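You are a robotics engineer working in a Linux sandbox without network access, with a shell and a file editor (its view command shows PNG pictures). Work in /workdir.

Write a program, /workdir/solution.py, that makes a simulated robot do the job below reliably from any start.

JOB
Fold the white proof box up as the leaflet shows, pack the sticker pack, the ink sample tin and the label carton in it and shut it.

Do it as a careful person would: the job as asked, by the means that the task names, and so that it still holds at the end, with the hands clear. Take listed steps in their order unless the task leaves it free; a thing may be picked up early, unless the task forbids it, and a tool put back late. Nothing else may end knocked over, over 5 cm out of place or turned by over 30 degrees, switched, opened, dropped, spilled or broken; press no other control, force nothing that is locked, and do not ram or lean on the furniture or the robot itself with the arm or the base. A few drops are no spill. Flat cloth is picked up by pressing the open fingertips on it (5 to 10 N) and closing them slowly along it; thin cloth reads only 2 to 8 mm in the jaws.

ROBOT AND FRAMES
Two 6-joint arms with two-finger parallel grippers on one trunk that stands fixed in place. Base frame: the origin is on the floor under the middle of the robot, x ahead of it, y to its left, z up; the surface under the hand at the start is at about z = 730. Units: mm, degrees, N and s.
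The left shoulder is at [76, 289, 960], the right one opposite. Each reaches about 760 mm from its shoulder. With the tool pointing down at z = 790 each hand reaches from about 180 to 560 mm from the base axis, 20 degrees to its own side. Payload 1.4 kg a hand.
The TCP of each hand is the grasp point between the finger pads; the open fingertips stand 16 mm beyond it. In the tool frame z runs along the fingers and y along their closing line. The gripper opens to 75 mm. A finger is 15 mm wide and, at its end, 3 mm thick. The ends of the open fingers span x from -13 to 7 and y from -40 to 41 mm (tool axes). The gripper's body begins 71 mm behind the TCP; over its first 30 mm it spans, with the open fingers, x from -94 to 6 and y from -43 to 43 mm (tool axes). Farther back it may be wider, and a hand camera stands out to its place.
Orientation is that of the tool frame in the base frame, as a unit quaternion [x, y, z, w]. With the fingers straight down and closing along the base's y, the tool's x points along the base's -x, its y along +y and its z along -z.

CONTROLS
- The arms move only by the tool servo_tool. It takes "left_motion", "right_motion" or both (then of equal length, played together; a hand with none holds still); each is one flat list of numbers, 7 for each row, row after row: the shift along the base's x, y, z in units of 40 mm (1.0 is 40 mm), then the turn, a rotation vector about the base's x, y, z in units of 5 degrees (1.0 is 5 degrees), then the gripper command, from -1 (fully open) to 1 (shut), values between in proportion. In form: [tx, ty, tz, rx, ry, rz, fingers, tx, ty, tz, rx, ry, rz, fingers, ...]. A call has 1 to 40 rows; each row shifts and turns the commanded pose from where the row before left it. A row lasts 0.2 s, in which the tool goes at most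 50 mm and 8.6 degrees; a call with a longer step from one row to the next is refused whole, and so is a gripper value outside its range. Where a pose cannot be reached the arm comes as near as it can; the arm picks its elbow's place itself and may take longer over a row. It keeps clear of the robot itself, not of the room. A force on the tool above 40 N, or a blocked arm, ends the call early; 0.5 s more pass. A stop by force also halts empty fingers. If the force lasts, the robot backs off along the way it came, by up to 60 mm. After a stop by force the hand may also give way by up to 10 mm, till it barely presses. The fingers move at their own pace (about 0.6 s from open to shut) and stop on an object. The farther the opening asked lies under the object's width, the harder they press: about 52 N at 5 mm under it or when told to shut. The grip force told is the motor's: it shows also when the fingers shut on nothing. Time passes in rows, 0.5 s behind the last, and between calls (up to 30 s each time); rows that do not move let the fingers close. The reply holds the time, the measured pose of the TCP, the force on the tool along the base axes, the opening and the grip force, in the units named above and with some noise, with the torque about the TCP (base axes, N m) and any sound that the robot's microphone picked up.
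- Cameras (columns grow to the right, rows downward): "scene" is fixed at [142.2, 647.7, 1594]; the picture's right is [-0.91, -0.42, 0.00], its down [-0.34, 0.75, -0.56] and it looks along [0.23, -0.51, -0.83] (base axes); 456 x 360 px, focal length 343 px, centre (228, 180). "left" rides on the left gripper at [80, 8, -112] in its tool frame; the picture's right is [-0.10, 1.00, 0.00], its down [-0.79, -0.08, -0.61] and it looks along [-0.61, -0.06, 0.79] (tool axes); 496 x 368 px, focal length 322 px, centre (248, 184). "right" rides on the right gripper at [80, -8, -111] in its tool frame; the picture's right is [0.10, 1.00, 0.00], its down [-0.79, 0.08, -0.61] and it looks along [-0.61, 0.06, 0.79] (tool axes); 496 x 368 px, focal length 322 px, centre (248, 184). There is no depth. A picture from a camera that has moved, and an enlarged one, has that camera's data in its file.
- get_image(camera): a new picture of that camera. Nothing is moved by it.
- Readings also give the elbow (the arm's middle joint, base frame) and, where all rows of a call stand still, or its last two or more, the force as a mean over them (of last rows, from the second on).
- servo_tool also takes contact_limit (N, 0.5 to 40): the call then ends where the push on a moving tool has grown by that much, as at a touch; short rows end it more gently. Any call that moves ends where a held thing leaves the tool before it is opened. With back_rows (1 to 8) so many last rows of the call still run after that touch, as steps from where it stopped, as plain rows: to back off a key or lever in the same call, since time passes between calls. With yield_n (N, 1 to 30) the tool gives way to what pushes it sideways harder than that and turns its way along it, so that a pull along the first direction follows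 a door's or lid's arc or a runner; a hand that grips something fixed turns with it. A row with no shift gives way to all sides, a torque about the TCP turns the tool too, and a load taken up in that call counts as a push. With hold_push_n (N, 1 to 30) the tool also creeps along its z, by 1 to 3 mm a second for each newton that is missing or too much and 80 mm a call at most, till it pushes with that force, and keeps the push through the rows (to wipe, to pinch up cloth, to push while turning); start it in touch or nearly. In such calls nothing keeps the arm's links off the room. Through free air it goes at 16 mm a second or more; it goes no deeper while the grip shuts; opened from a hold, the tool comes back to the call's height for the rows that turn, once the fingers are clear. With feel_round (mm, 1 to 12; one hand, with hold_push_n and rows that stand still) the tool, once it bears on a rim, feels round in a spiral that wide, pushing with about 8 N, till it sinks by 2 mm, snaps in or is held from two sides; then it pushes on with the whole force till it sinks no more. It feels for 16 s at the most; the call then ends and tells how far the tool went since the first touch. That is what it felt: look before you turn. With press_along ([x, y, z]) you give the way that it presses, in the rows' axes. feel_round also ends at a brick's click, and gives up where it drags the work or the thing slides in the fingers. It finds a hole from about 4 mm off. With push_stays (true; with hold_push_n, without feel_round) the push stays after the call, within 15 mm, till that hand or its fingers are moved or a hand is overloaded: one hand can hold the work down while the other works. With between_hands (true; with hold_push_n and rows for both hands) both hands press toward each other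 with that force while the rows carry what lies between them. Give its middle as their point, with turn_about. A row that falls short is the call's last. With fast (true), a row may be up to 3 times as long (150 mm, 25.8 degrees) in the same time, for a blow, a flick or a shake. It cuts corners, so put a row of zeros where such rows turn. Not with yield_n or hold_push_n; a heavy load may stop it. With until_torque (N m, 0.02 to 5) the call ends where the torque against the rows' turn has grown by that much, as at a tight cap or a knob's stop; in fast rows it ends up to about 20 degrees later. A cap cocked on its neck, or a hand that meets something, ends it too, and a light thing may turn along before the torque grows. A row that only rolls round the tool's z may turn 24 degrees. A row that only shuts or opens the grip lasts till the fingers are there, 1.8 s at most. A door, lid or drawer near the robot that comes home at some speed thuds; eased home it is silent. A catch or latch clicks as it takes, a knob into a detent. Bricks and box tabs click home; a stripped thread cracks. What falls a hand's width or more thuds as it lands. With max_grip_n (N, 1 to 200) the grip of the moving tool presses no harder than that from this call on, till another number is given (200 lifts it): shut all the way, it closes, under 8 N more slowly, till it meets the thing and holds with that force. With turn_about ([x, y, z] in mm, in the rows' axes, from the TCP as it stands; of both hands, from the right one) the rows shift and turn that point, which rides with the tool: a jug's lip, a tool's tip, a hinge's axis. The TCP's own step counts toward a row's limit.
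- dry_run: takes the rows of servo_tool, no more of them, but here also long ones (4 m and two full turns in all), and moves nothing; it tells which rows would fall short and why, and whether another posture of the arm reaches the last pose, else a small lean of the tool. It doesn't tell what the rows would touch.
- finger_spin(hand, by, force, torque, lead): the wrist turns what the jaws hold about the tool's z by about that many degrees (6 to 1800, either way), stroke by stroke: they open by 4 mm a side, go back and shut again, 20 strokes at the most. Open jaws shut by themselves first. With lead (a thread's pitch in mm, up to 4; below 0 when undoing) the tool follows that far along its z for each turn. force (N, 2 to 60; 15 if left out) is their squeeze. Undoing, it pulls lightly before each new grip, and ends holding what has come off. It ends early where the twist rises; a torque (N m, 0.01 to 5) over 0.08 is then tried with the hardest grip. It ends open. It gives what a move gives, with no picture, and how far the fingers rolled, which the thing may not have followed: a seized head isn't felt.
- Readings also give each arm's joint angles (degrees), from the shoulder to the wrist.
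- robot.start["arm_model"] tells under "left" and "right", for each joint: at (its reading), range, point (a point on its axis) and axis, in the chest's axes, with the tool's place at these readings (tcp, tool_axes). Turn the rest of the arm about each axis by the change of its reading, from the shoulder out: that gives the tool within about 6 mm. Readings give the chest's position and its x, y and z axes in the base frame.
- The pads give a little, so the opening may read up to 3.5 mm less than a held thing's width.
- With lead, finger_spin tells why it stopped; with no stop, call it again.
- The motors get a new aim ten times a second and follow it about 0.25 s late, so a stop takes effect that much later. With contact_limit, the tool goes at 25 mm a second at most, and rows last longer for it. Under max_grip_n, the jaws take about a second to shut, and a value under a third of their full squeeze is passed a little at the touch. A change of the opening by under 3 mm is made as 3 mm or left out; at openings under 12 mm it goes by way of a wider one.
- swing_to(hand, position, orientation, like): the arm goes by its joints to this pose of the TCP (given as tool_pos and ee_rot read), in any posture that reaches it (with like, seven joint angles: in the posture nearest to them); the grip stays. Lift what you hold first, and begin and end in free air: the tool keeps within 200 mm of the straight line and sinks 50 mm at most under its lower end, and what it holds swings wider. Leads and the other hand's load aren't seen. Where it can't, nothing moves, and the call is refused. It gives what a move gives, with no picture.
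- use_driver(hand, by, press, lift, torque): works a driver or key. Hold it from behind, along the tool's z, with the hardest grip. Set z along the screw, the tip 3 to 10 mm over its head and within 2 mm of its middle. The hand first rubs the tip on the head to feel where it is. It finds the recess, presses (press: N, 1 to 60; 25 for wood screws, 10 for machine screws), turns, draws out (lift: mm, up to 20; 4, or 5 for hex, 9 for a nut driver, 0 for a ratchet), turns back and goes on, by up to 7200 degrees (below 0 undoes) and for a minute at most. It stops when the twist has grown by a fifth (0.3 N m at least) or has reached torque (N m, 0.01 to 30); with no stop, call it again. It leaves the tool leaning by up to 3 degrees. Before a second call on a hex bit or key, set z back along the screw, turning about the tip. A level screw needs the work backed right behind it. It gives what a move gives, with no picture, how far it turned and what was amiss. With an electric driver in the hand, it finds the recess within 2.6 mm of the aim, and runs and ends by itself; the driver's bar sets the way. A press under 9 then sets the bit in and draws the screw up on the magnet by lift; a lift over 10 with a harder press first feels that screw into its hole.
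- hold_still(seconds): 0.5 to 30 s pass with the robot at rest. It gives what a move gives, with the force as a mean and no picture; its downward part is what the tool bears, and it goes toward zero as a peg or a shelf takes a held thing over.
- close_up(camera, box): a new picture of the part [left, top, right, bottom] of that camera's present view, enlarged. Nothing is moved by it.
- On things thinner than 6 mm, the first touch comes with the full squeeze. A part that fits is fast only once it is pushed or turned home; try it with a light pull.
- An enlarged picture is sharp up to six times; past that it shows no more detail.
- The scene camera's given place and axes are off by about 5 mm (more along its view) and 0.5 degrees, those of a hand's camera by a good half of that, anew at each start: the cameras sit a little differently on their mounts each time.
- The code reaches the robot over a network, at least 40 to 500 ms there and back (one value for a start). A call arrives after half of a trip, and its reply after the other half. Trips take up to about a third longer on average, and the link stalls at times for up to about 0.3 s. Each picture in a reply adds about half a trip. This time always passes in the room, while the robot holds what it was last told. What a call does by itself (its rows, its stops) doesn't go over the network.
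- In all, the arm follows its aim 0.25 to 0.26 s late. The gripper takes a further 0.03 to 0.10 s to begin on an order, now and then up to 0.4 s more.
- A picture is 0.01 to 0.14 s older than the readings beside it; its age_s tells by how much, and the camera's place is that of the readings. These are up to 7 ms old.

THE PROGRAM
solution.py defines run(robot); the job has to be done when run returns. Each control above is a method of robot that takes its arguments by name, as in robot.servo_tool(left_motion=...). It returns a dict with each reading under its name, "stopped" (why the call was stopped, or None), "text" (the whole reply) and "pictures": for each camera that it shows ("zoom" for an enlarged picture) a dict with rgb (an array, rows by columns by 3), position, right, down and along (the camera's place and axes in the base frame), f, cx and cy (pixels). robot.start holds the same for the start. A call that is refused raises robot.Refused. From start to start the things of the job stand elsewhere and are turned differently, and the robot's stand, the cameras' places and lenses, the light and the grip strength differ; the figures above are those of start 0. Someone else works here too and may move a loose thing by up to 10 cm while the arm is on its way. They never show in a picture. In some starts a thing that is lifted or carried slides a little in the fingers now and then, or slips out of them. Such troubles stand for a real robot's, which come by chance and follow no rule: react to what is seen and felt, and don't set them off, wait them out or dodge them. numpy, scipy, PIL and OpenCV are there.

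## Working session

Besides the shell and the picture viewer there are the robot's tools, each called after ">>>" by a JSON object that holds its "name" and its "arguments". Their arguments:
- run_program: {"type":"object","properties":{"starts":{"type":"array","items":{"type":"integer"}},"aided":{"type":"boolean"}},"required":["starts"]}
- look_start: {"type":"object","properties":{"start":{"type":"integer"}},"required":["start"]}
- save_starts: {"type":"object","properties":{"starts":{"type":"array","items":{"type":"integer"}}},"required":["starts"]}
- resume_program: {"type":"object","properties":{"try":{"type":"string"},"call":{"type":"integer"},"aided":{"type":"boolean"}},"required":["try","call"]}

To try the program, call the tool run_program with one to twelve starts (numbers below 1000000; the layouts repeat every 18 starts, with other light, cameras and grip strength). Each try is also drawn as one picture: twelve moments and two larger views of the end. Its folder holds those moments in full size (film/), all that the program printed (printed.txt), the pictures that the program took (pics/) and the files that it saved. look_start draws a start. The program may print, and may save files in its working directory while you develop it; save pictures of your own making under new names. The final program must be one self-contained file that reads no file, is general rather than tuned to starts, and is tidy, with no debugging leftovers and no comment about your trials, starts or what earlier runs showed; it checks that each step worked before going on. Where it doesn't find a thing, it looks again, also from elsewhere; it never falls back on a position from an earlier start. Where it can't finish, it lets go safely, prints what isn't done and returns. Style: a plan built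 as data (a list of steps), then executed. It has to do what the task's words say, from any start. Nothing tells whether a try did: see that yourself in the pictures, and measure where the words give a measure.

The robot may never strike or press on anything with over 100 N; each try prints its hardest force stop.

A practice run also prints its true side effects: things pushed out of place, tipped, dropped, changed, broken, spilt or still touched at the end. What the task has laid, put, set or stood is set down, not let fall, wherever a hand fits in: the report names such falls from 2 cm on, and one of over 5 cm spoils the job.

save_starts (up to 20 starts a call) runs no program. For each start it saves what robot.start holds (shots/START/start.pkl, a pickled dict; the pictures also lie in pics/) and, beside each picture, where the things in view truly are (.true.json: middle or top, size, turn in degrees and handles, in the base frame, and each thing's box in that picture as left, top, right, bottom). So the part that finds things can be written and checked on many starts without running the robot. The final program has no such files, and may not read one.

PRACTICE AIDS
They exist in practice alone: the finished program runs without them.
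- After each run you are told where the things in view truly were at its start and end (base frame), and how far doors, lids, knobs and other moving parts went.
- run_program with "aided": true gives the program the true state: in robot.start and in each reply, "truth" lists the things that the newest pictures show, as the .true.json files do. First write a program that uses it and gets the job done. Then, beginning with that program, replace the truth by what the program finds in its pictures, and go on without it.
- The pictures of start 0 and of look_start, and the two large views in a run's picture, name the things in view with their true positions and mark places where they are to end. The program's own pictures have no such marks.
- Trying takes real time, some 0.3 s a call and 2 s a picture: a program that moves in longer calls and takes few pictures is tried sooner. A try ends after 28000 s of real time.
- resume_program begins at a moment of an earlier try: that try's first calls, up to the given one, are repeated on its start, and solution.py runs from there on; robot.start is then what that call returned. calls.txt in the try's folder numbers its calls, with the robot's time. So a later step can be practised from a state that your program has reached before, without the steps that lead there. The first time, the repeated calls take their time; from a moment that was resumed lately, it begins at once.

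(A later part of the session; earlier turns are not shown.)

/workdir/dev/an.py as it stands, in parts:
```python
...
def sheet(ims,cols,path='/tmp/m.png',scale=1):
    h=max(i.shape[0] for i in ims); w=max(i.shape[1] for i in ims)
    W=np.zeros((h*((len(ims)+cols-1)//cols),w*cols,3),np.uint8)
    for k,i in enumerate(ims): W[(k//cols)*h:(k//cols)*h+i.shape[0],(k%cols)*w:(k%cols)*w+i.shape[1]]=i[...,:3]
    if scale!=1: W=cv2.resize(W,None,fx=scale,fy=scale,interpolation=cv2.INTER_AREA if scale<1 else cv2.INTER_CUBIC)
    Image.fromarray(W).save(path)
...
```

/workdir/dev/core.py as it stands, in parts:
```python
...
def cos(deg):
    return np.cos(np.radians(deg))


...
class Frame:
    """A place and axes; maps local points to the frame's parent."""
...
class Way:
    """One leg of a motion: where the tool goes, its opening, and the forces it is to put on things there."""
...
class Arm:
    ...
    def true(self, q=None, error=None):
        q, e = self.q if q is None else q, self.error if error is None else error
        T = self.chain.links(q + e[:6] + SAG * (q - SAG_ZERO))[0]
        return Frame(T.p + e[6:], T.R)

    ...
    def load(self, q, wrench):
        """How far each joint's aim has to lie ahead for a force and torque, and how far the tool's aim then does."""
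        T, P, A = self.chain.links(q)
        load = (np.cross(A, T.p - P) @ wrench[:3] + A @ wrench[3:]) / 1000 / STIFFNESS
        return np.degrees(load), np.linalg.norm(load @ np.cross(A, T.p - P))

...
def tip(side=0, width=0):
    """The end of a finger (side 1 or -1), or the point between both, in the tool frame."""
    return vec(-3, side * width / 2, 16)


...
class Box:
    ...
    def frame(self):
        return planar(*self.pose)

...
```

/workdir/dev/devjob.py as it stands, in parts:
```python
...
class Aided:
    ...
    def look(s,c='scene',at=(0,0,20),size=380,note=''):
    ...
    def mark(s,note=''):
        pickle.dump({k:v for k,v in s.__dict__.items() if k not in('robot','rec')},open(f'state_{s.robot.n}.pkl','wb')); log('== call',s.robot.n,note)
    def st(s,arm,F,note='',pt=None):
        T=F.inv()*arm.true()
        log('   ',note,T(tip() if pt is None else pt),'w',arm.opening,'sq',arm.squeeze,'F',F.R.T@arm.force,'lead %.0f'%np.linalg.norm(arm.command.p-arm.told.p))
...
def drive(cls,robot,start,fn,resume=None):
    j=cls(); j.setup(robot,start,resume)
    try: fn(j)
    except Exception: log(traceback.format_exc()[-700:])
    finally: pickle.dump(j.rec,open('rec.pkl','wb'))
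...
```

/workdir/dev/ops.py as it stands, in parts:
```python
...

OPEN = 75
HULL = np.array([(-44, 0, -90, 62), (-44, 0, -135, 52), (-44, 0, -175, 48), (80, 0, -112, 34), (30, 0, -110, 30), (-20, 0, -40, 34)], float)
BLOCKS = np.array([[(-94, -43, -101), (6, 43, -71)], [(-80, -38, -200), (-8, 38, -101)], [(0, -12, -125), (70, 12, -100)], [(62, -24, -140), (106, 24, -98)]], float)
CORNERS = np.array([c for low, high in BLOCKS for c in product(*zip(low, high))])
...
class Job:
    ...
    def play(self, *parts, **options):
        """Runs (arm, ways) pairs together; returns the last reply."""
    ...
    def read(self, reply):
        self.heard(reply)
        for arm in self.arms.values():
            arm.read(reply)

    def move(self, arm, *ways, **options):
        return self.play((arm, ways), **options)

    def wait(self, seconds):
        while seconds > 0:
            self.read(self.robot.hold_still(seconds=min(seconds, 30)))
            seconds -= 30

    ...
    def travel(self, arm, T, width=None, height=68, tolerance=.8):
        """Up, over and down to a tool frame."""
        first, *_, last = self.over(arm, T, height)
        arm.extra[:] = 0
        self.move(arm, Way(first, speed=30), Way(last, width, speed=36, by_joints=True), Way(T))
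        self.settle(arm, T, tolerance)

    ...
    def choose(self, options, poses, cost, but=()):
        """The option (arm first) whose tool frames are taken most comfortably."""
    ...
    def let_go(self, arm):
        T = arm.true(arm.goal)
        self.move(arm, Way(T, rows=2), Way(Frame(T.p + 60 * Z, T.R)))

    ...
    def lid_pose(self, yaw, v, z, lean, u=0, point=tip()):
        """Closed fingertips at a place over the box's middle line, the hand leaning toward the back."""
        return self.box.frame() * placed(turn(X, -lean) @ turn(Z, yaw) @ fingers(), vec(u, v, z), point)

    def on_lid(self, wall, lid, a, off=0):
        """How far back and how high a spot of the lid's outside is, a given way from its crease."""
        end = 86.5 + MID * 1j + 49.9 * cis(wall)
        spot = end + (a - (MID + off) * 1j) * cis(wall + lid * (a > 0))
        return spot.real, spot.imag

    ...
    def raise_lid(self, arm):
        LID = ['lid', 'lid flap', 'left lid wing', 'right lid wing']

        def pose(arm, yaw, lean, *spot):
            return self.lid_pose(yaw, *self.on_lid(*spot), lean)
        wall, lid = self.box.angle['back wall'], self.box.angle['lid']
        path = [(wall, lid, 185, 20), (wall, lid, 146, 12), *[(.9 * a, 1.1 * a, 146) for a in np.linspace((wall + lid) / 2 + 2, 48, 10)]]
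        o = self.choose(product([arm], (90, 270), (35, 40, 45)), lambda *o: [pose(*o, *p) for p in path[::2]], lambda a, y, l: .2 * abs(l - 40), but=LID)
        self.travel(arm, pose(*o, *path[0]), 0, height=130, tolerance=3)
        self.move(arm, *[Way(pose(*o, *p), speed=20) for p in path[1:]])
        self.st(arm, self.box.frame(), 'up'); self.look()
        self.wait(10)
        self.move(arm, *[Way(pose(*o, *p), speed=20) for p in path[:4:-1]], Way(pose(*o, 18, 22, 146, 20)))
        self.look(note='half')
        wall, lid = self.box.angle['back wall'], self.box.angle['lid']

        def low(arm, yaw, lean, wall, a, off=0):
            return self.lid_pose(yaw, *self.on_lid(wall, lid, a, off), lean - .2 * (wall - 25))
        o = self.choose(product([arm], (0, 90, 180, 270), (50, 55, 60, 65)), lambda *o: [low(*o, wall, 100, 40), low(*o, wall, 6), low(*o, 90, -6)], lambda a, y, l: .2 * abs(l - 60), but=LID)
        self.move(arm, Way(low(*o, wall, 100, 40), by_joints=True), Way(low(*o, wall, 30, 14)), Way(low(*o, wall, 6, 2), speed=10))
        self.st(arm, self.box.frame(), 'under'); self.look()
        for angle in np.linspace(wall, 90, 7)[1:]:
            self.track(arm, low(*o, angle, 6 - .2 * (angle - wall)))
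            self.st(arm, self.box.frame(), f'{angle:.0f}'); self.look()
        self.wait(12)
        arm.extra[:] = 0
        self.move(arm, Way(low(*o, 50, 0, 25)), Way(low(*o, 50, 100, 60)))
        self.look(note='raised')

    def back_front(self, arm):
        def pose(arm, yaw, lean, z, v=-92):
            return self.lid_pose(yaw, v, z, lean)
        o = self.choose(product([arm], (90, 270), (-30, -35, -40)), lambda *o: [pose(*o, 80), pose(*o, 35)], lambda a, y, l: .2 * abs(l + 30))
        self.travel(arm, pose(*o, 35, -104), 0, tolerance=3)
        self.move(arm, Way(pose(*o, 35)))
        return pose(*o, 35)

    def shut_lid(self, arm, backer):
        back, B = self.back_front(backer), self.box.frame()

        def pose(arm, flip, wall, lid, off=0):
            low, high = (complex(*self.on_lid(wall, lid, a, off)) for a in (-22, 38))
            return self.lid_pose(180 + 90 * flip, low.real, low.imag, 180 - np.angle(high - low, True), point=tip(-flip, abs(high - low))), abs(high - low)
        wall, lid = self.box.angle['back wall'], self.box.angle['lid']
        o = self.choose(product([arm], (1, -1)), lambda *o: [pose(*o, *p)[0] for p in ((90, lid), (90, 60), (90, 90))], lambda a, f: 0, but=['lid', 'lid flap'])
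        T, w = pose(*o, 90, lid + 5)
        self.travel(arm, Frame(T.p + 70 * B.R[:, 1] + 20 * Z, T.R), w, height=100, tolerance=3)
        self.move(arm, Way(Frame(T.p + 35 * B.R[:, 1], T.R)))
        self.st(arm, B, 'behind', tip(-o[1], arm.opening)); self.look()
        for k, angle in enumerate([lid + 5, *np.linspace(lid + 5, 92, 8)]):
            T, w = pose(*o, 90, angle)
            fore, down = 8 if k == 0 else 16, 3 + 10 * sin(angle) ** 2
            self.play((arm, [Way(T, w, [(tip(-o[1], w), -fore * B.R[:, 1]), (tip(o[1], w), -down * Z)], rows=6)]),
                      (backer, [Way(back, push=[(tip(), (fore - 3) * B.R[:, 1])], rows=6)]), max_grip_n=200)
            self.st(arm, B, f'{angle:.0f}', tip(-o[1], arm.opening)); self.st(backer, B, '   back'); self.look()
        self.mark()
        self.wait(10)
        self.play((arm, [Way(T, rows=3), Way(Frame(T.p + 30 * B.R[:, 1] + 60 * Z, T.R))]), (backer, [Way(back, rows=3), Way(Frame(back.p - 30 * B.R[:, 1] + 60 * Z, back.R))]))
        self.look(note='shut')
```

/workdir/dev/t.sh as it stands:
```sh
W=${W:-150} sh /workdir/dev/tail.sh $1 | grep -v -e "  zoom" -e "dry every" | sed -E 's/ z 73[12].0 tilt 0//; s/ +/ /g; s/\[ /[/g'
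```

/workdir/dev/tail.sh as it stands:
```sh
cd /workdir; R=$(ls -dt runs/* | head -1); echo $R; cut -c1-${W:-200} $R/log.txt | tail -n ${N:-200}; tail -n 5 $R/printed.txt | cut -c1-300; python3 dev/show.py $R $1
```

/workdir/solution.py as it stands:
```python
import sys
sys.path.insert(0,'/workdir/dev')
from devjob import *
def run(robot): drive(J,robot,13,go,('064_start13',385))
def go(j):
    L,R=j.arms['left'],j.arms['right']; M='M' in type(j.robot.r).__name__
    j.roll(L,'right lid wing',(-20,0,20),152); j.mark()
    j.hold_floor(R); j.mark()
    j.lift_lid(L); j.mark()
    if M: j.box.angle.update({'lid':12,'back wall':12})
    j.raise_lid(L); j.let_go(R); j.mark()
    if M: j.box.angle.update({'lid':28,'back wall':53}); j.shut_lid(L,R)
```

```bash
cd /workdir; sed -i "s/lambda a, f: 0, but=\['lid', 'lid flap'\])/lambda a, f: 0, but=['lid', 'lid flap', 'left lid wing', 'right lid wing'])/" dev/ops.py; python3 dev/mock.py 13 | grep -v dry | uniq | tail -5
```

```text
  File "/workdir/dev/ops.py", line 66, in move
  File "/workdir/dev/ops.py", line 48, in play
  File "/workdir/dev/core.py", line 190, in rows
core.Trouble: the left hand does not reach
```

>>> {"name": "resume_program", "arguments": {"try": "064_start13", "call": 385, "aided": true}}

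```text
start 13: the program ran to its end; ended at 882 s after 61 calls; force stops 0; side effects: none; picture: runs/067_start13/film.png
truly, at the start (base frame, mm): white proof box middle [362.0, 59.0, 731.0], turned -11.0 degrees; sticker pack middle [306.0, -268.0, 749.0], turned -82.0 degrees; white proof box inside top [362.0, 61.0, 733.0], turned -11.0 degrees; ink sample tin middle [394.0, -265.0, 753.0], turned -85.0 degrees; label carton middle [483.0, -249.0, 752.0], turned -89.0 degrees; white proof box left side middle [247.0, 81.0, 731.0], turned to 0.0 degrees (shut 90.0, open 0.0); proofs board middle [398.0, -260.0, 737.0], turned -85.0 degrees; white proof box left front ear middle [226.0, -29.0, 731.0], turned to -0.0 degrees (shut 90.0, open 0.0); white proof box front wall middle [340.0, -51.0, 731.0], turned to -0.0 degrees (shut 90.0, open 0.0); white proof box inner wall middle [330.0, -106.0, 731.0], turned to -0.0 degrees (shut 90.0, open 0.0); white proof box wall top middle [335.0, -79.0, 731.0], turned to -0.0 degrees (shut 90.0, open 0.0); white proof box left back ear middle [269.0, 190.0, 731.0], turned to 0.0 degrees (shut 90.0, open 0.0); white proof box back wall middle [383.0, 169.0, 731.0], turned to -0.0 degrees (shut 90.0, open 0.0); white proof box right side middle [476.0, 37.0, 731.0], turned to 0.0 degrees (shut 90.0, open 0.0); white proof box right front ear middle [455.0, -74.0, 731.0], turned to -0.0 degrees (shut 90.0, open 0.0); white proof box right back ear middle [497.0, 146.0, 731.0], turned to 0.0 degrees (shut 90.0, open 0.0)
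truly, at the end (base frame, mm): white proof box middle [367.0, 140.0, 731.0], turned -8.0 degrees; sticker pack middle [306.0, -268.0, 749.0], turned -82.0 degrees; white proof box inside top [367.0, 142.0, 733.0], turned -8.0 degrees; ink sample tin middle [394.0, -265.0, 753.0], turned -85.0 degrees; label carton middle [483.0, -249.0, 752.0], turned -89.0 degrees; white proof box lid middle [387.0, 288.0, 844.0], turned to 25.0 degrees (shut 90.0, open 0.0); white proof box lid flap middle [388.0, 295.0, 924.0], turned to 99.3 degrees (shut 90.0, open 0.0); white proof box left back ear middle [315.0, 234.0, 757.0], turned to 85.9 degrees (shut 90.0, open 0.0); white proof box back wall middle [381.0, 244.0, 749.0], turned to 45.4 degrees (shut 90.0, open 0.0); white proof box left side middle [276.0, 153.0, 757.0], turned to 89.2 degrees (shut 90.0, open 0.0); white proof box right back ear middle [442.0, 216.0, 757.0], turned to 85.9 degrees (shut 90.0, open 0.0); white proof box wall top middle [355.0, 58.0, 782.0], turned to 89.8 degrees (shut 90.0, open 0.0); white proof box right side middle [458.0, 128.0, 757.0], turned to 89.2 degrees (shut 90.0, open 0.0); white proof box inner wall middle [356.0, 62.0, 757.0], turned to 89.4 degrees (shut 90.0, open 0.0); white proof box front wall middle [355.0, 54.0, 757.0], turned to 89.4 degrees (shut 90.0, open 0.0); white proof box left lid wing middle [299.0, 283.0, 854.0], turned to 89.6 degrees (shut 90.0, open 0.0)
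truly, parts that move: white proof box left side turns from 90 (shut) to 0 (open) degrees: 0 at the start, 0 to 89.3 on the way, 89.2 at the end; white proof box left front ear turns from 90 (shut) to 0 (open) degrees: -0 at the start, -0 to -0 on the way, -0 at the end; white proof box front wall turns from 90 (shut) to 0 (open) degrees: -0 at the start, -0 to 89.4 on the way, 89.4 at the end; white proof box inner wall turns from 90 (shut) to 0 (open) degrees: -0 at the start, -0 to 89.4 on the way, 89.4 at the end; white proof box wall top turns from 90 (shut) to 0 (open) degrees: -0 at the start, -0 to 89.9 on the way, 89.8 at the end; white proof box left back ear turns from 90 (shut) to 0 (open) degrees: 0 at the start, 0 to 89.7 on the way, 85.9 at the end; white proof box back wall turns from 90 (shut) to 0 (open) degrees: -0 at the start, -0 to 90.2 on the way, 45.4 at the end; white proof box right side turns from 90 (shut) to 0 (open) degrees: 0 at the start, 0 to 89.4 on the way, 89.2 at the end
```

```bash
cd /workdir; sh dev/t.sh; grep -n "" runs/067_start13/calls.txt | sed -n '380,392p' | cut -c1-150
```

```text
runs/067_start13
 choose 12 left (20, 1, np.int64(144))
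 rolled 52 [-15.3 17.9 -4. ] w 2.2 sq 51.7 F [2.2 1.3 7.3] lead 59
 pic0 top [363. 141.8 -6.6] RW=144
 pic1 done [367.9 144.4 -6.3] RW=86
== call 393 
 choose 4.0 right (90, -30)
== call 396 
 choose 12 left (-1,)
 lift [3.4 225.3 152.7] w 2.6 sq 17.8 F [-1.4 2.2 -1.4] lead 3
 pic2 [368. 144. -6.] BW=24 LID=25 FL=101
 pic3 lifted [367. 145. -6.] BW=4 LID=8 FL=99
== call 407 
 choose 6.8 left (90, 35)
 up [0.4 114.3 176.4] w 0.0 sq 0.0 F [3. 2.7 0.4] lead 9
 pic4 [367. 144. -6.] BW=40 LID=53 LBE=85 RBE=85
 pic5 half [367. 144. -6.] BW=17 LID=26
 choose 1.3 left (90, 50)
 under [13.9 160.4 45.3] w 0.0 sq 0.0 F [-1.7 12.7 10.1] lead 37
 pic6 [367. 142. -7.] BW=0 LID=61
 29 [0.4 134.8 25.5] w 0.0 sq 0.0 F [-0.8 3.4 0.3] lead 13
 pic7 [367. 140. -8.] BW=21 LID=45
 41 [-2.9 126.8 33.9] w 0.0 sq 0.0 F [1.2 5.7 -0.4] lead 24
 pic8 [367. 140. -8.] BW=36 LID=38
 53 [-0.1 115.6 39.9] w 0.0 sq 0.0 F [-0.2 2.1 0.1] lead 10
 pic9 [367. 140. -8.] BW=53 LID=33 LBE=87 RBE=87
 66 [0.5 107.4 42.1] w 0.0 sq 0.0 F [0.4 5.8 1.4] lead 12
 pic10 [367. 140. -8.] BW=62 LBE=88 RBE=88
 78 [0.9 97.8 46. ] w 0.0 sq 0.2 F [1.4 5.4 1.8] lead 12
 pic11 [367. 140. -8.] BW=75 LID=30 FL=101 LBE=88 RBE=88
 90 [0.9 85.3 46.6] w 0.0 sq 0.9 F [-0.4 3.6 6.7] lead 15
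 pic12 [367. 140. -8.] BW=90 LID=11 FL=111 LBE=90 RBE=90
 pic13 raised [367. 140. -8.] BW=46 LID=25 FL=99 LBE=86 RBE=86
== call 446 
380:380 738.1 s servo_tool
381:381 743.5 s servo_tool
382:382 754.0 s hold_still
383:383 754.3 s get_image
384:384 757.5 s servo_tool
385:385 757.6 s get_image
386:386 757.9 s dry_run
387:387 761.7 s servo_tool
388:388 765.1 s servo_tool
389:389 769.0 s servo_tool
390:390 781.6 s hold_still
391:391 781.7 s get_image
392:392 785.8 s servo_tool
```

View /tmp/m.png

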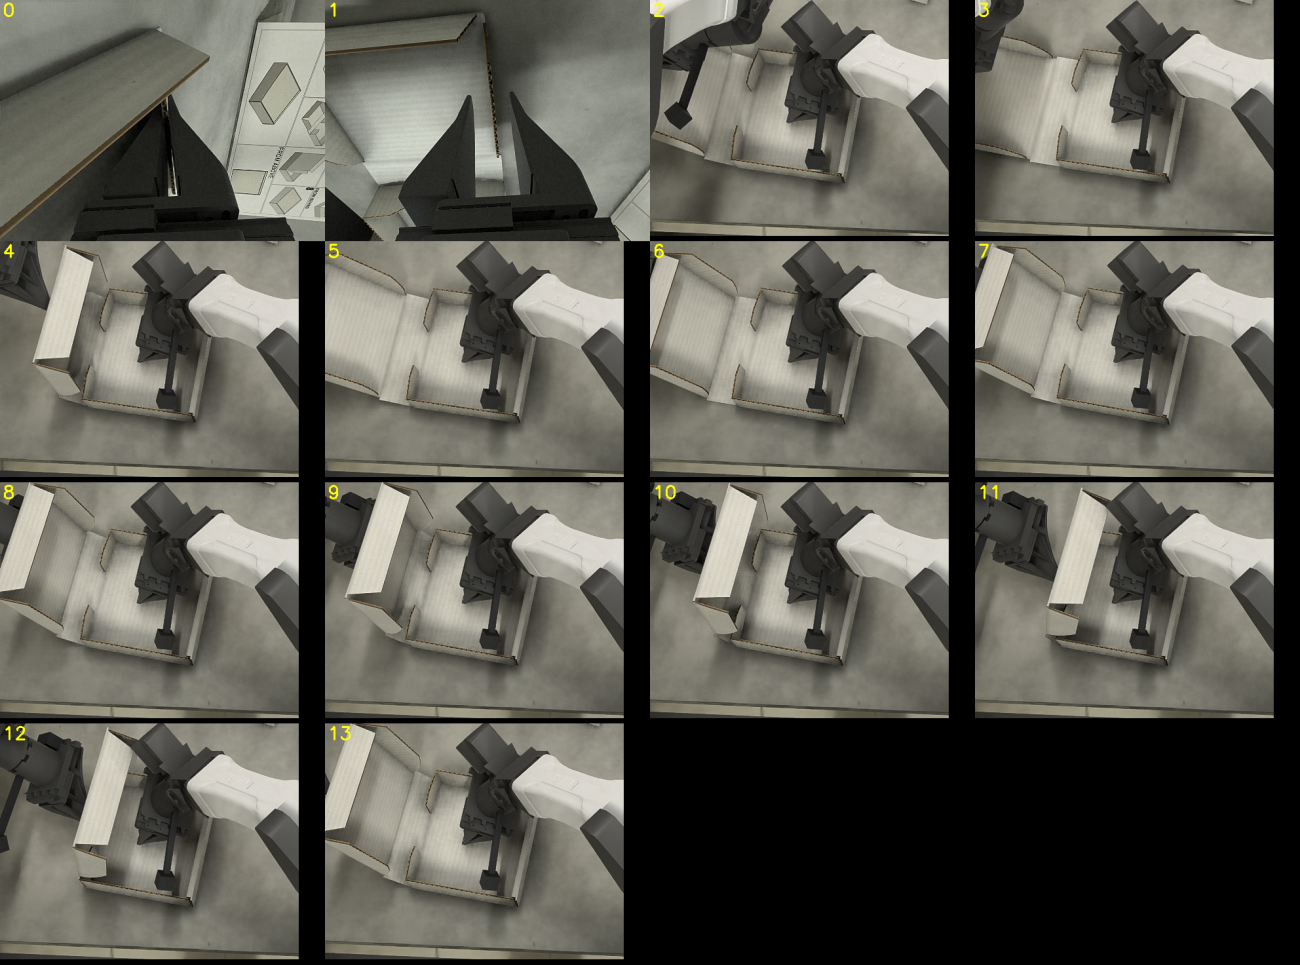

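```bash
cd /workdir; python3 - <<'E'
s=open('dev/ops.py').read()
s=s[:s.index("    def shut_lid")]+'''    def shut_lid(self, arm, backer):
        back, B = self.back_front(backer), self.box.frame()
        wall, lid = self.box.angle['back wall'], self.box.angle['lid']

        def pose(arm, yaw, lean, wall, lid, off=0):
            return self.lid_pose(yaw, *self.on_lid(wall, lid, 22, off), lean - .3 * (wall + lid - 70))
        path = [*np.linspace((wall, lid), (91, lid + 22), 6), *[(91, a) for a in np.linspace(lid + 22, 84, 6)[1:]]]
        o = self.choose(product([arm], (90, 270), (45, 50, 55)), lambda *o: [pose(*o, wall, lid, 40), *(pose(*o, *p) for p in path[::5])], lambda a, y, l: .2 * abs(l - 50), but=LID)
        self.travel(arm, pose(*o, wall, lid, 60), 0, height=60, tolerance=3)
        self.move(arm, Way(pose(*o, wall, lid, 8)))
        for w, a in path:
            fore, down = 6 * min(1, (w - wall) / 40), 12 * max(0, -cos(w + a)) * min(1, (a - lid) / 50)
            self.play((arm, [Way(pose(*o, w, a), push=[(tip(), -fore * B.R[:, 1] - down * Z)], rows=5)]),
                      (backer, [Way(back, push=[(tip(), fore * B.R[:, 1])], rows=5)]))
            self.st(arm, B, f'{w:.0f} {a:.0f} {np.array(self.on_lid(w, a, 22))}'); self.st(backer, B, '   back'); self.look()
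        self.mark()

    def press_lid(self, arm):
        def pose(arm, yaw, lean, z):
            return self.lid_pose(yaw, -55, z, lean)
        o = self.choose(product([arm], (0, 90, 180, 270), (-10, -20, -30)), lambda *o: [pose(*o, 110), pose(*o, 53)], lambda a, y, l: .2 * abs(l), but=LID)
        T = arm.true(arm.goal)
        self.move(arm, Way(T, rows=2), Way(Frame(T.p - 25 * self.box.frame().R[:, 1], T.R)))
        self.travel(arm, pose(*o, 110), 0, height=110, tolerance=3)
        for z in (90, 75, 62, 53):
            self.move(arm, Way(pose(*o, z), speed=8))
            self.st(arm, self.box.frame(), f'{z}'); self.look()
        for force in (8, 16, 24):
            self.move(arm, Way(pose(*o, 53), push=[(tip(), -force * Z)]))
            self.st(arm, self.box.frame(), f'{force} N'); self.look()
'''
s=s.replace("        LID = ['lid', 'lid flap', 'left lid wing', 'right lid wing']\n\n","").replace("OPEN = 75\n","OPEN = 75\nLID = ['lid', 'lid flap', 'left lid wing', 'right lid wing']\n")
open('dev/ops.py','w').write(s)
E
cat > solution.py <<'E'
import sys
sys.path.insert(0,'/workdir/dev')
from devjob import *
def run(robot): drive(J,robot,13,go,('067_start13',446))
def go(j):
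    L,R=j.arms['left'],j.arms['right']; M='M' in type(j.robot.r).__name__
    j.shut_lid(L,R)
    if M: j.box.angle.update({'lid':80,'back wall':90})
    j.press_lid(R); j.mark(); j.let_go(L); j.look(); j.let_go(R); j.look(); j.wait(10); j.look()
E
python3 dev/mock.py 13 | grep -v dry | uniq | tail
```

```text
   choose 12 right (90, -30)
   choose 12 left (90, 50)
== call 474 
   choose 12 right (90, -10)
== call 491 
```

>>> {"name": "resume_program", "arguments": {"try": "067_start13", "call": 446, "aided": true}}

```text
start 13: the program ran to its end; ended at 935 s after 51 calls; force stops 0; side effects: proof box lid is still touched; picture: runs/068_start13/film.png
truly, at the start (base frame, mm): white proof box middle [362.0, 59.0, 731.0], turned -11.0 degrees; sticker pack middle [306.0, -268.0, 749.0], turned -82.0 degrees; white proof box inside top [362.0, 61.0, 733.0], turned -11.0 degrees; ink sample tin middle [394.0, -265.0, 753.0], turned -85.0 degrees; label carton middle [483.0, -249.0, 752.0], turned -89.0 degrees; white proof box left side middle [247.0, 81.0, 731.0], turned to 0.0 degrees (shut 90.0, open 0.0); proofs board middle [398.0, -260.0, 737.0], turned -85.0 degrees; white proof box left front ear middle [226.0, -29.0, 731.0], turned to -0.0 degrees (shut 90.0, open 0.0); white proof box front wall middle [340.0, -51.0, 731.0], turned to -0.0 degrees (shut 90.0, open 0.0); white proof box inner wall middle [330.0, -106.0, 731.0], turned to -0.0 degrees (shut 90.0, open 0.0); white proof box wall top middle [335.0, -79.0, 731.0], turned to -0.0 degrees (shut 90.0, open 0.0); white proof box left back ear middle [269.0, 190.0, 731.0], turned to 0.0 degrees (shut 90.0, open 0.0); white proof box back wall middle [383.0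, 169.0, 731.0], turned to -0.0 degrees (shut 90.0, open 0.0); white proof box right side middle [476.0, 37.0, 731.0], turned to 0.0 degrees (shut 90.0, open 0.0); white proof box right front ear middle [455.0, -74.0, 731.0], turned to -0.0 degrees (shut 90.0, open 0.0); white proof box right back ear middle [497.0, 146.0, 731.0], turned to 0.0 degrees (shut 90.0, open 0.0)
truly, at the end (base frame, mm): white proof box middle [370.0, 150.0, 732.0], turned -8.0 degrees; sticker pack middle [306.0, -268.0, 749.0], turned -82.0 degrees; ink sample tin middle [394.0, -265.0, 753.0], turned -85.0 degrees; label carton middle [483.0, -249.0, 752.0], turned -89.0 degrees; white proof box lid flap middle [360.0, 85.0, 823.0], turned to 98.7 degrees (shut 90.0, open 0.0); white proof box lid middle [372.0, 165.0, 812.0], turned to 72.7 degrees (shut 90.0, open 0.0); white proof box wall top middle [358.0, 67.0, 782.0], turned to 89.7 degrees (shut 90.0, open 0.0); white proof box front wall middle [357.0, 64.0, 757.0], turned to 89.4 degrees (shut 90.0, open 0.0); white proof box back wall middle [382.0, 237.0, 757.0], turned to 85.1 degrees (shut 90.0, open 0.0); white proof box left lid wing middle [284.0, 167.0, 795.0], turned to 89.6 degrees (shut 90.0, open 0.0); white proof box right lid wing middle [457.0, 142.0, 795.0], turned to 87.6 degrees (shut 90.0, open 0.0); white proof box left side middle [279.0, 163.0, 757.0], turned to 89.5 degrees (shut 90.0, open 0.0); white proof box right side middle [460.0, 137.0, 757.0], turned to 89.5 degrees (shut 90.0, open 0.0); box leaflet middle [733.0, 126.0, 863.0], turned -105.0 degrees; proofs board middle [398.0, -260.0, 737.0], turned -85.0 degrees
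truly, parts that move: white proof box left side turns from 90 (shut) to 0 (open) degrees: 0 at the start, 0 to 89.5 on the way, 89.5 at the end; white proof box left front ear turns from 90 (shut) to 0 (open) degrees: -0 at the start, -0 to -0 on the way, -0 at the end; white proof box front wall turns from 90 (shut) to 0 (open) degrees: -0 at the start, -0 to 90.4 on the way, 89.4 at the end; white proof box inner wall turns from 90 (shut) to 0 (open) degrees: -0 at the start, -0 to -0 on the way, -0 at the end; white proof box wall top turns from 90 (shut) to 0 (open) degrees: -0 at the start, -0 to 89.8 on the way, 89.7 at the end; white proof box left back ear turns from 90 (shut) to 0 (open) degrees: 0 at the start, 0 to 90.1 on the way, 89.3 at the end; white proof box back wall turns from 90 (shut) to 0 (open) degrees: -0 at the start, -0 to 90.6 on the way, 85.1 at the end; white proof box right side turns from 90 (shut) to 0 (open) degrees: 0 at the start, 0 to 89.5 on the way, 89.5 at the end
```

```bash
cd /workdir; sh dev/t.sh "[0,3,5,7,9,10,11,13,14,17,18,20]"
```

```text
runs/068_start13
 choose 12 right (90, -30)
 choose 12 left (90, 50)
 46 25 [130.2 57.3] [-2.2 132.3 54.8] w 0.0 sq 0.0 F [2.4 1.9 -1.5] lead 6
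 back [0.6 -93.5 35.2] w 0.0 sq 0.1 F [-1.2 -1.3 -0.1] lead 4
 pic0 [367. 140. -8.] 
 55 29 [119.2 63.9] [-2.1 118.3 63.8] w 0.0 sq 0.1 F [1.7 3.8 -2.2] lead 5
 back [2.7 -87.8 37.4] w 0.0 sq 0.0 F [-2.1 -2.8 -0.4] lead 5
 pic1 [368. 141. -8.] BW=57 LID=26 LBE=87 RBE=87
 64 34 [107.2 68.2] [-0.4 102.4 70.4] w 0.0 sq 0.0 F [2. 2.5 -1.1] lead 6
 back [2.9 -84. 38.6] w 0.0 sq 0.1 F [-3.9 -4. 0.6] lead 9
 pic2 [369. 145. -8.] z 733.0 tilt 1 BW=72 LID=31 LBE=88 RBE=88
 73 38 [94.8 70.2] [-1.4 89.9 70.9] w 0.0 sq 0.1 F [2.5 2.7 -0.8] lead 6
 back [4.7 -78. 41.4] w 0.0 sq 0.0 F [-1.9 -3.2 0.1] lead 11
 pic3 [371. 149. -8.] z 734.0 tilt 2 BW=85 LID=34 LBE=89 RBE=89
 82 43 [82.3 69.9] [-1.1 81.8 69.6] w 0.0 sq 0.0 F [3.5 4.3 -0.2] lead 9
 back [4.2 -74.5 44.1] w 0.0 sq 0.0 F [-2.3 -5.8 0.2] lead 16
 pic4 [371. 152. -8.] z 735.0 tilt 2 BW=90 LID=43 LBE=90 RBE=90
 91 47 [70.3 67.2] [-1.6 75.2 64.9] w 0.0 sq 0.0 F [-1.9 3.6 1.7] lead 12
 back [3.4 -75.4 43.9] w 0.0 sq 0.0 F [-0.2 -3.4 -1.2] lead 21
 pic5 [370. 151. -8.] z 735.0 tilt 2 LID=56 RW=87
 91 54 [68.4 65.1] [-1.2 72. 59.5] w 0.0 sq 0.9 F [0.9 5. 3.1] lead 13
 back [3.4 -75.4 43.8] w 0.0 sq 0.0 F [-0.3 -2.7 0.1] lead 20
 pic6 [370. 151. -8.] z 735.0 tilt 2 LID=70
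 91 62 [66.7 62.8] [-1.3 69.5 53.6] w 0.0 sq 0.1 F [1. 2.3 3.2] lead 12
 back [3.4 -75.4 43.8] w 0.0 sq 0.0 F [-1.8 -4. -0.6] lead 21
 pic7 [370. 151. -8.] z 735.0 tilt 2 LID=85
 91 69 [65.4 60.3] [-1.7 68.1 50.2] w 0.0 sq 0.1 F [1.6 3.5 6.3] lead 14
 back [3.4 -75.4 43.8] w 0.0 sq 0.1 F [-1.2 -3.4 -0.4] lead 21
 pic8 [370. 151. -8.] z 734.0 tilt 2 LID=90
 91 77 [64.5 57.6] [-1.3 67.4 49.4] w 0.0 sq 0.0 F [2.3 3.7 6.6] lead 17
 back [3.4 -75.8 43. ] w 0.0 sq 0.0 F [-0.6 -3.9 -1. ] lead 21
 pic9 [370. 151. -8.] z 733.0 tilt 1 LID=92
 91 84 [63.8 54.8] [-2. 66.2 47.9] w 0.0 sq 0.1 F [2. 4.9 9.5] lead 20
 back [3.2 -76.5 42.5] w 0.0 sq 0.0 F [-0.1 -2.8 -1.5] lead 22
 pic10 [370. 151. -8.] 
== call 474 
 choose 12 right (90, -10)
 90 [-0.8 -53.6 92.1] w 0.0 sq 0.0 F [0.9 -0.5 0.5] lead 10
 pic11 [370. 150. -8.] FW=89
 75 [-1.4 -53.3 78.6] w 0.0 sq 0.0 F [1.6 1. 1. ] lead 10
 pic12 [370. 150. -8.] 
 62 [-1.2 -53. 64.6] w 0.0 sq 0.1 F [-2.6 -2.2 0.7] lead 11
 pic13 [370. 150. -8.] 
 53 [-0.6 -52.2 55.2] w 0.0 sq 0.2 F [-0.3 0.5 1.2] lead 10
 pic14 [370. 150. -8.] 
 8 N [-2.2 -59.6 43.4] w 0.0 sq 0.0 F [1.4 2. 6.2] lead 38
 pic15 [370. 150. -8.] 
 16 N [-3.3 -61.2 41.3] w 0.0 sq 0.1 F [2.5 4.7 13.2] lead 74
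 pic16 [370. 150. -8.] 
 24 N [-5. -63.7 38.1] w 0.0 sq 0.0 F [0.9 3.7 19.2] lead 102
 pic17 [370. 150. -8.] 
== call 491 
 pic18 [370. 150. -8.] 
 pic19 [370. 150. -8.] BW=85 LID=73 FL=99 LBE=89 RBE=89
 pic20 [370. 150. -8.] 
```

View /tmp/m.png

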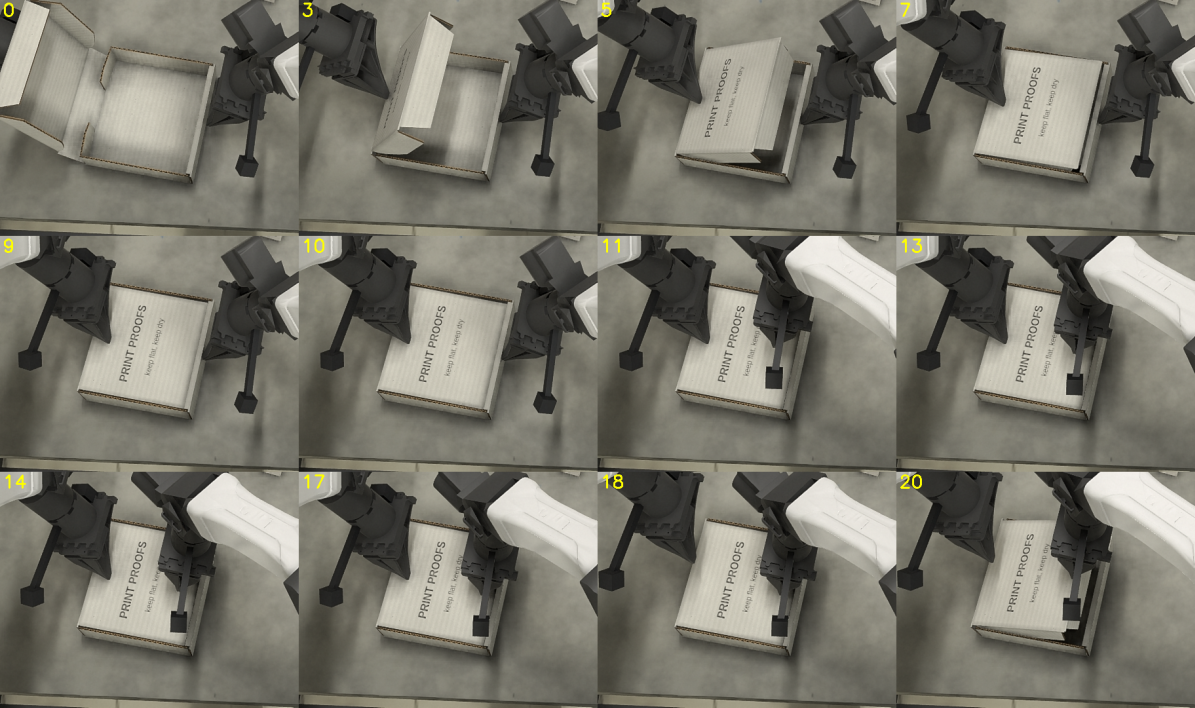

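```bash
cd /workdir; ls runs | head -5; ls runs/001*/pics runs/002*/pics pics | head -40; python3 - <<'E'
import json
for t in json.load(open('/workdir/shots/13/pics/000_scene.true.json'))['things']:
    if 'lid' in t['name'] or t['name']=='white proof box' or 'inside' in t['name']: print(t)
E
```

```text
002_start10
003_start9
004_start4
005_start10
006_start11
pics:

runs/002_start10/pics:
000_left.json
000_left.png
000_right.json
000_right.png
000_scene.json
000_scene.png
001_zoom.json
001_zoom.png
002_zoom.json
002_zoom.png
003_zoom.json
003_zoom.png
004_zoom.json
004_zoom.png
005_zoom.json
005_zoom.png
006_zoom.json
006_zoom.png
{'name': 'white proof box', 'centre': [362.0, 59.0, 731.0], 'size': [183.0, 173.0, 3.0], 'yaw': -11.0, 'tilt': 0, 'foot_top_z': [730.0, 733.0], 'box': [162, 169, 245, 237]}
{'name': 'white proof box inside', 'top': [362.0, 61.0, 733.0], 'size': [156.0, 136.0], 'yaw': -11.0}ls: cannot access 'runs/001*/pics': No such file or directory
```

```bash
cd /workdir; python3 - <<'E'
import sys; sys.path.insert(0,'dev')
from an import *
ims=[np.array(Image.open(f'runs/002_start10/pics/00{i}_zoom.png').convert('RGB')) for i in range(1,7)]
print([i.shape for i in ims]); sheet(ims,3,scale=1)
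E
```

```text
[(360, 456, 3), (360, 456, 3), (360, 456, 3), (360, 456, 3), (360, 456, 3), (360, 456, 3)]
```

View /tmp/m.png

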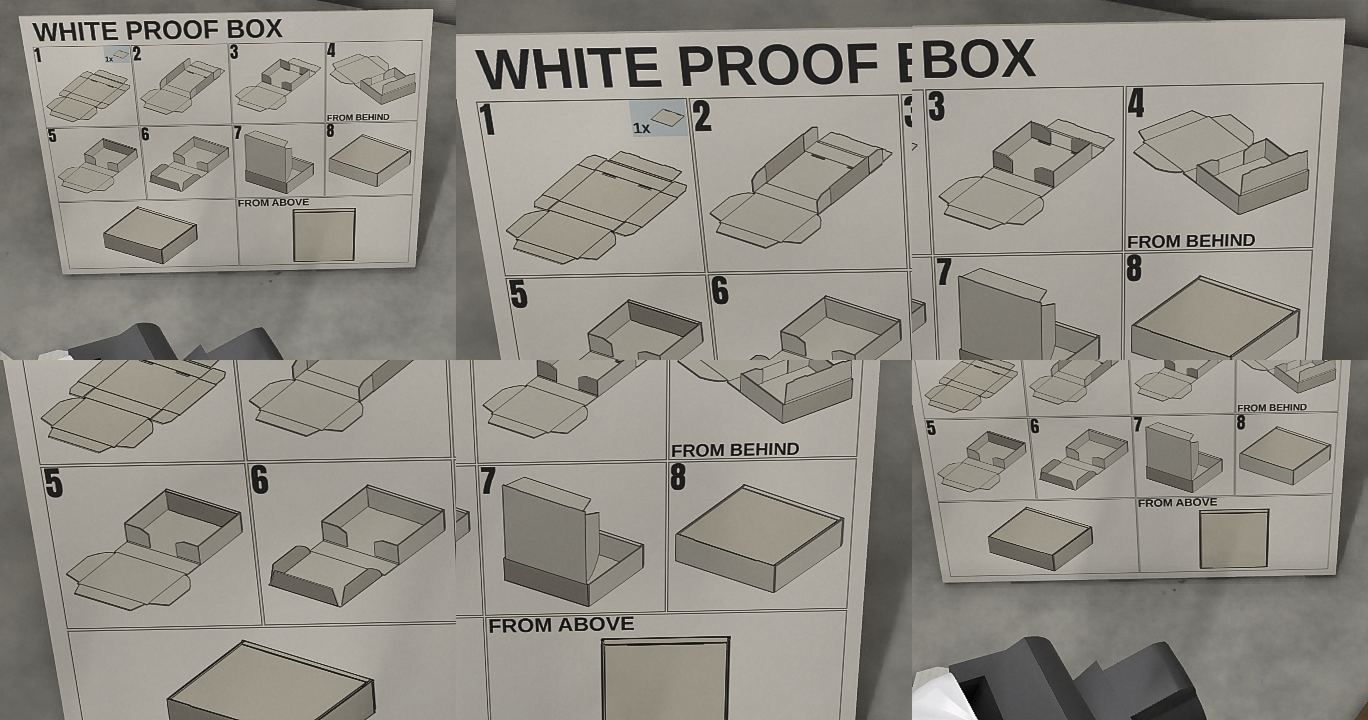

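```bash
cd /workdir; grep -l "def fold\|def ratchet" -r runs/*/solution.py dev/old; ls dev/old dev/__pycache__; wc -l runs/0[34]*/solution.py | tail -22; cat runs/051_start13/solution.py; sed -E 's/ z 73[12].0 tilt 0//; s/ +/ /g' runs/057_start13/log.txt | cut -c1-130 | grep -v dry | tail -60
```

```text
dev/__pycache__:
an.cpython-313.pyc
base.cpython-313.pyc
calrun.cpython-313.pyc
core.cpython-313.pyc
devjob.cpython-313.pyc
kin.cpython-313.pyc
ops.cpython-313.pyc
rig.cpython-313.pyc
vis.cpython-313.pyc

dev/old:
an.py
base.py
calfit.py
calrun.py
kin.py
mock.py
rig.py
show.py
vis.py
   39 runs/030_start13/solution.py
    8 runs/031_start13/solution.py
    8 runs/032_start13/solution.py
   14 runs/033_start13/solution.py
   12 runs/034_start13/solution.py
   24 runs/035_start13/solution.py
   29 runs/036_start13/solution.py
   27 runs/037_start13/solution.py
   27 runs/038_start13/solution.py
    9 runs/039_start13/solution.py
   12 runs/040_start13/solution.py
   14 runs/041_start13/solution.py
    8 runs/042_start13/solution.py
    8 runs/043_start13/solution.py
   14 runs/044_start13/solution.py
    8 runs/045_start13/solution.py
    8 runs/046_start13/solution.py
    7 runs/047_start13/solution.py
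    7 runs/048_start13/solution.py
    7 runs/049_start13/solution.py
  290 total
import sys
sys.path.insert(0,'/workdir/dev')
from devjob import *
def run(robot): drive(J,robot,13,go,('049_start13',206))
def go(j):
    L,R=j.arms['left'],j.arms['right']
    R.extra*=0
    T=R.true(); j.move(R,Way(T,0,rows=2),max_grip_n=17); j.look('right')
    C=j.box.crease('front wall')
    T=C*placed(fingers(0,20,-1),vec(-3.4,-35,12))
    j.move(R,Way(T,0,push=[(tip(),-5*Z)],speed=6)); j.st(R,C,'down'); j.look('right')
    C=j.box.crease('front wall')
    def pose(arm, yaw, lean, tilt, z):
        return C * placed(turn(Y, -tilt) @ turn(X, lean) @ turn(Z, yaw) @ fingers(), vec(-4, 72, z))
    o = j.choose(product([L], (60, 90, 120, 240, 270, 300), (-20, -10), (10, 20)), lambda *o: [pose(*o, 70), pose(*o, 52)], lambda a, y, l, t: -.2 * (abs(l) + t))
    j.travel(L, pose(*o, 66), 0)
    j.move(L, Way(pose(*o, 55), speed=8)); j.mark()
    for force in (12, 24, 30, 35):
        j.move(L, Way(pose(*o, 53), push=[(tip(), -force * Z)]))
        j.wait(3); j.st(L, C, f'press {force}'); j.st(R,C,'R'); j.look('right')
    for w in (12,0,14,0,18,0):
        j.move(R,Way(T,w,push=[(tip(),-5*Z)],rows=5),max_grip_n=30); j.st(R,C,f'w {w}'); j.look('right')
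    j.mark()
 !! 251 right hand out of reach, approached as far as the arm can: row 6 (row 6: joint 4 at its end (1 is at the shoulder); short 
after out of reach aim-q [ 68.8 20.4 -20.1 -0.9 5.4 68.3]
== call 253 
 choose 12 left (0, -1, 52)
 pinch [-13.1 1.9 -5.2] w 44.5 sq 10.2 F [ 5.2 2. 21.1] M [-3. 47. 0.]
 mid [-9.1 1.2 -3.1] w 28.2 sq 0.0 F [ 2. 1.1 15.5] M [ 8. 18. -6.]
 top [-7.7 0.7 -5.3] w 27.8 sq 0.0 F [ 0.5 0.3 10.8] M [5. 1. 0.]
 pic0 top [367.2 176.8 -7.9] RW=4
 pinch [-9. 0.9 -5.3] w 40.0 sq 14.8 F [ 4.1 1.8 19.8] M [-4. 41. -4.]
 mid [-9. 1.6 -2.8] w 39.4 sq 11.4 F [ 3.1 -0.2 14.5] M [ 9. 39. 9.]
 top [-6.2 -0.3 -4.4] w 37.4 sq 9.7 F [-0.7 1.3 13.2] M [ 3. 24. -2.]
 pic1 top [367.2 176.8 -7.9] RW=56
 pinch [-9.2 2. -5. ] w 37.1 sq 13.4 F [ 3.4 0.6 21.5] M [ 4. 39. -4.]
 mid [-9.6 0.8 -3.1] w 35.2 sq 11.3 F [ 3.6 0.8 15.4] M [10. 34. -6.]
 top [-7.7 -0.8 -4.7] w 32.6 sq 8.1 F [-0.1 0.5 12.6] M [ 8. 15. -5.]
 pic2 top [368. 176.8 -8.2] RW=85
 pinch [-6.6 1.3 -5.3] w 29.8 sq 0.0 F [ 2.7 -0.3 21. ] M [ 1. 35. 1.]
 shut [-4.7 0.9 -3.5] w 2.6 sq 26.6 F [ 1.7 0.6 16.4] M [ -4. 27. -13.]
 rolled 52 [ 0.9 -2.5 7.1] w 9.0 sq 32.2 F [-2.6 1.7 9.5] M [ -3. 178. -40.]
 pic3 top [374. 176. -8.] z 734.0 tilt 2 LW=2 RW=131
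 pic4 done [378.9 176. -7.4] RW=77
== call 280 
 choose 2.1 left (20, -1, 52)
 pinch [-0.3 24.4 -2.2] w 47.7 sq 11.9 F [ 4.3 2.3 25. ] M [-12. 62. -7.]
 mid [ 3.1 24.4 0.4] w 40.6 sq 6.5 F [ 3.5 -0. 13.8] M [ 5. 21. -9.]
 top [ 3.3 24.6 1.2] w 37.4 sq 9.7 F [ 7.3 0. 11.2] M [-3. 10. -3.]
 pic5 top [377.9 176.3 -7.4] LW=58
 pinch [ 7.2 25.5 -1.2] w 35.5 sq 12.4 F [ 3.5 0.1 21.8] M [ 2. 38. -5.]
 mid [ 5.1 25.5 0.4] w 34.2 sq 13.7 F [ 3.6 0.5 16.9] M [-6. 25. -2.]
 top [ 3.2 25. 3.8] w 28.2 sq 6.9 F [ 2.1 1. 13.1] M [ 9. 7. -3.]
 pic6 top [377.1 176.2 -7.1] LW=91
 pinch [ 7.2 25.9 -1.5] w 29.4 sq 0.1 F [ 3.1 -0.2 21.2] M [-1. 36. -2.]
 shut [ 8. 25. -1.2] w 2.6 sq 27.4 F [ 0.9 1.5 18.1] M [ 6. 11. 4.]
 rolled 55 [ 8. 19.6 11.2] w 6.1 sq 29.4 F [1.4 1.7 7.7] M [ 3. 126. -19.]
 pic7 top [372. 181. -8.] z 735.0 tilt 2 LW=135 RW=65
 pic8 done [367.9 181.1 -8.9] LW=80
== call 302 
```

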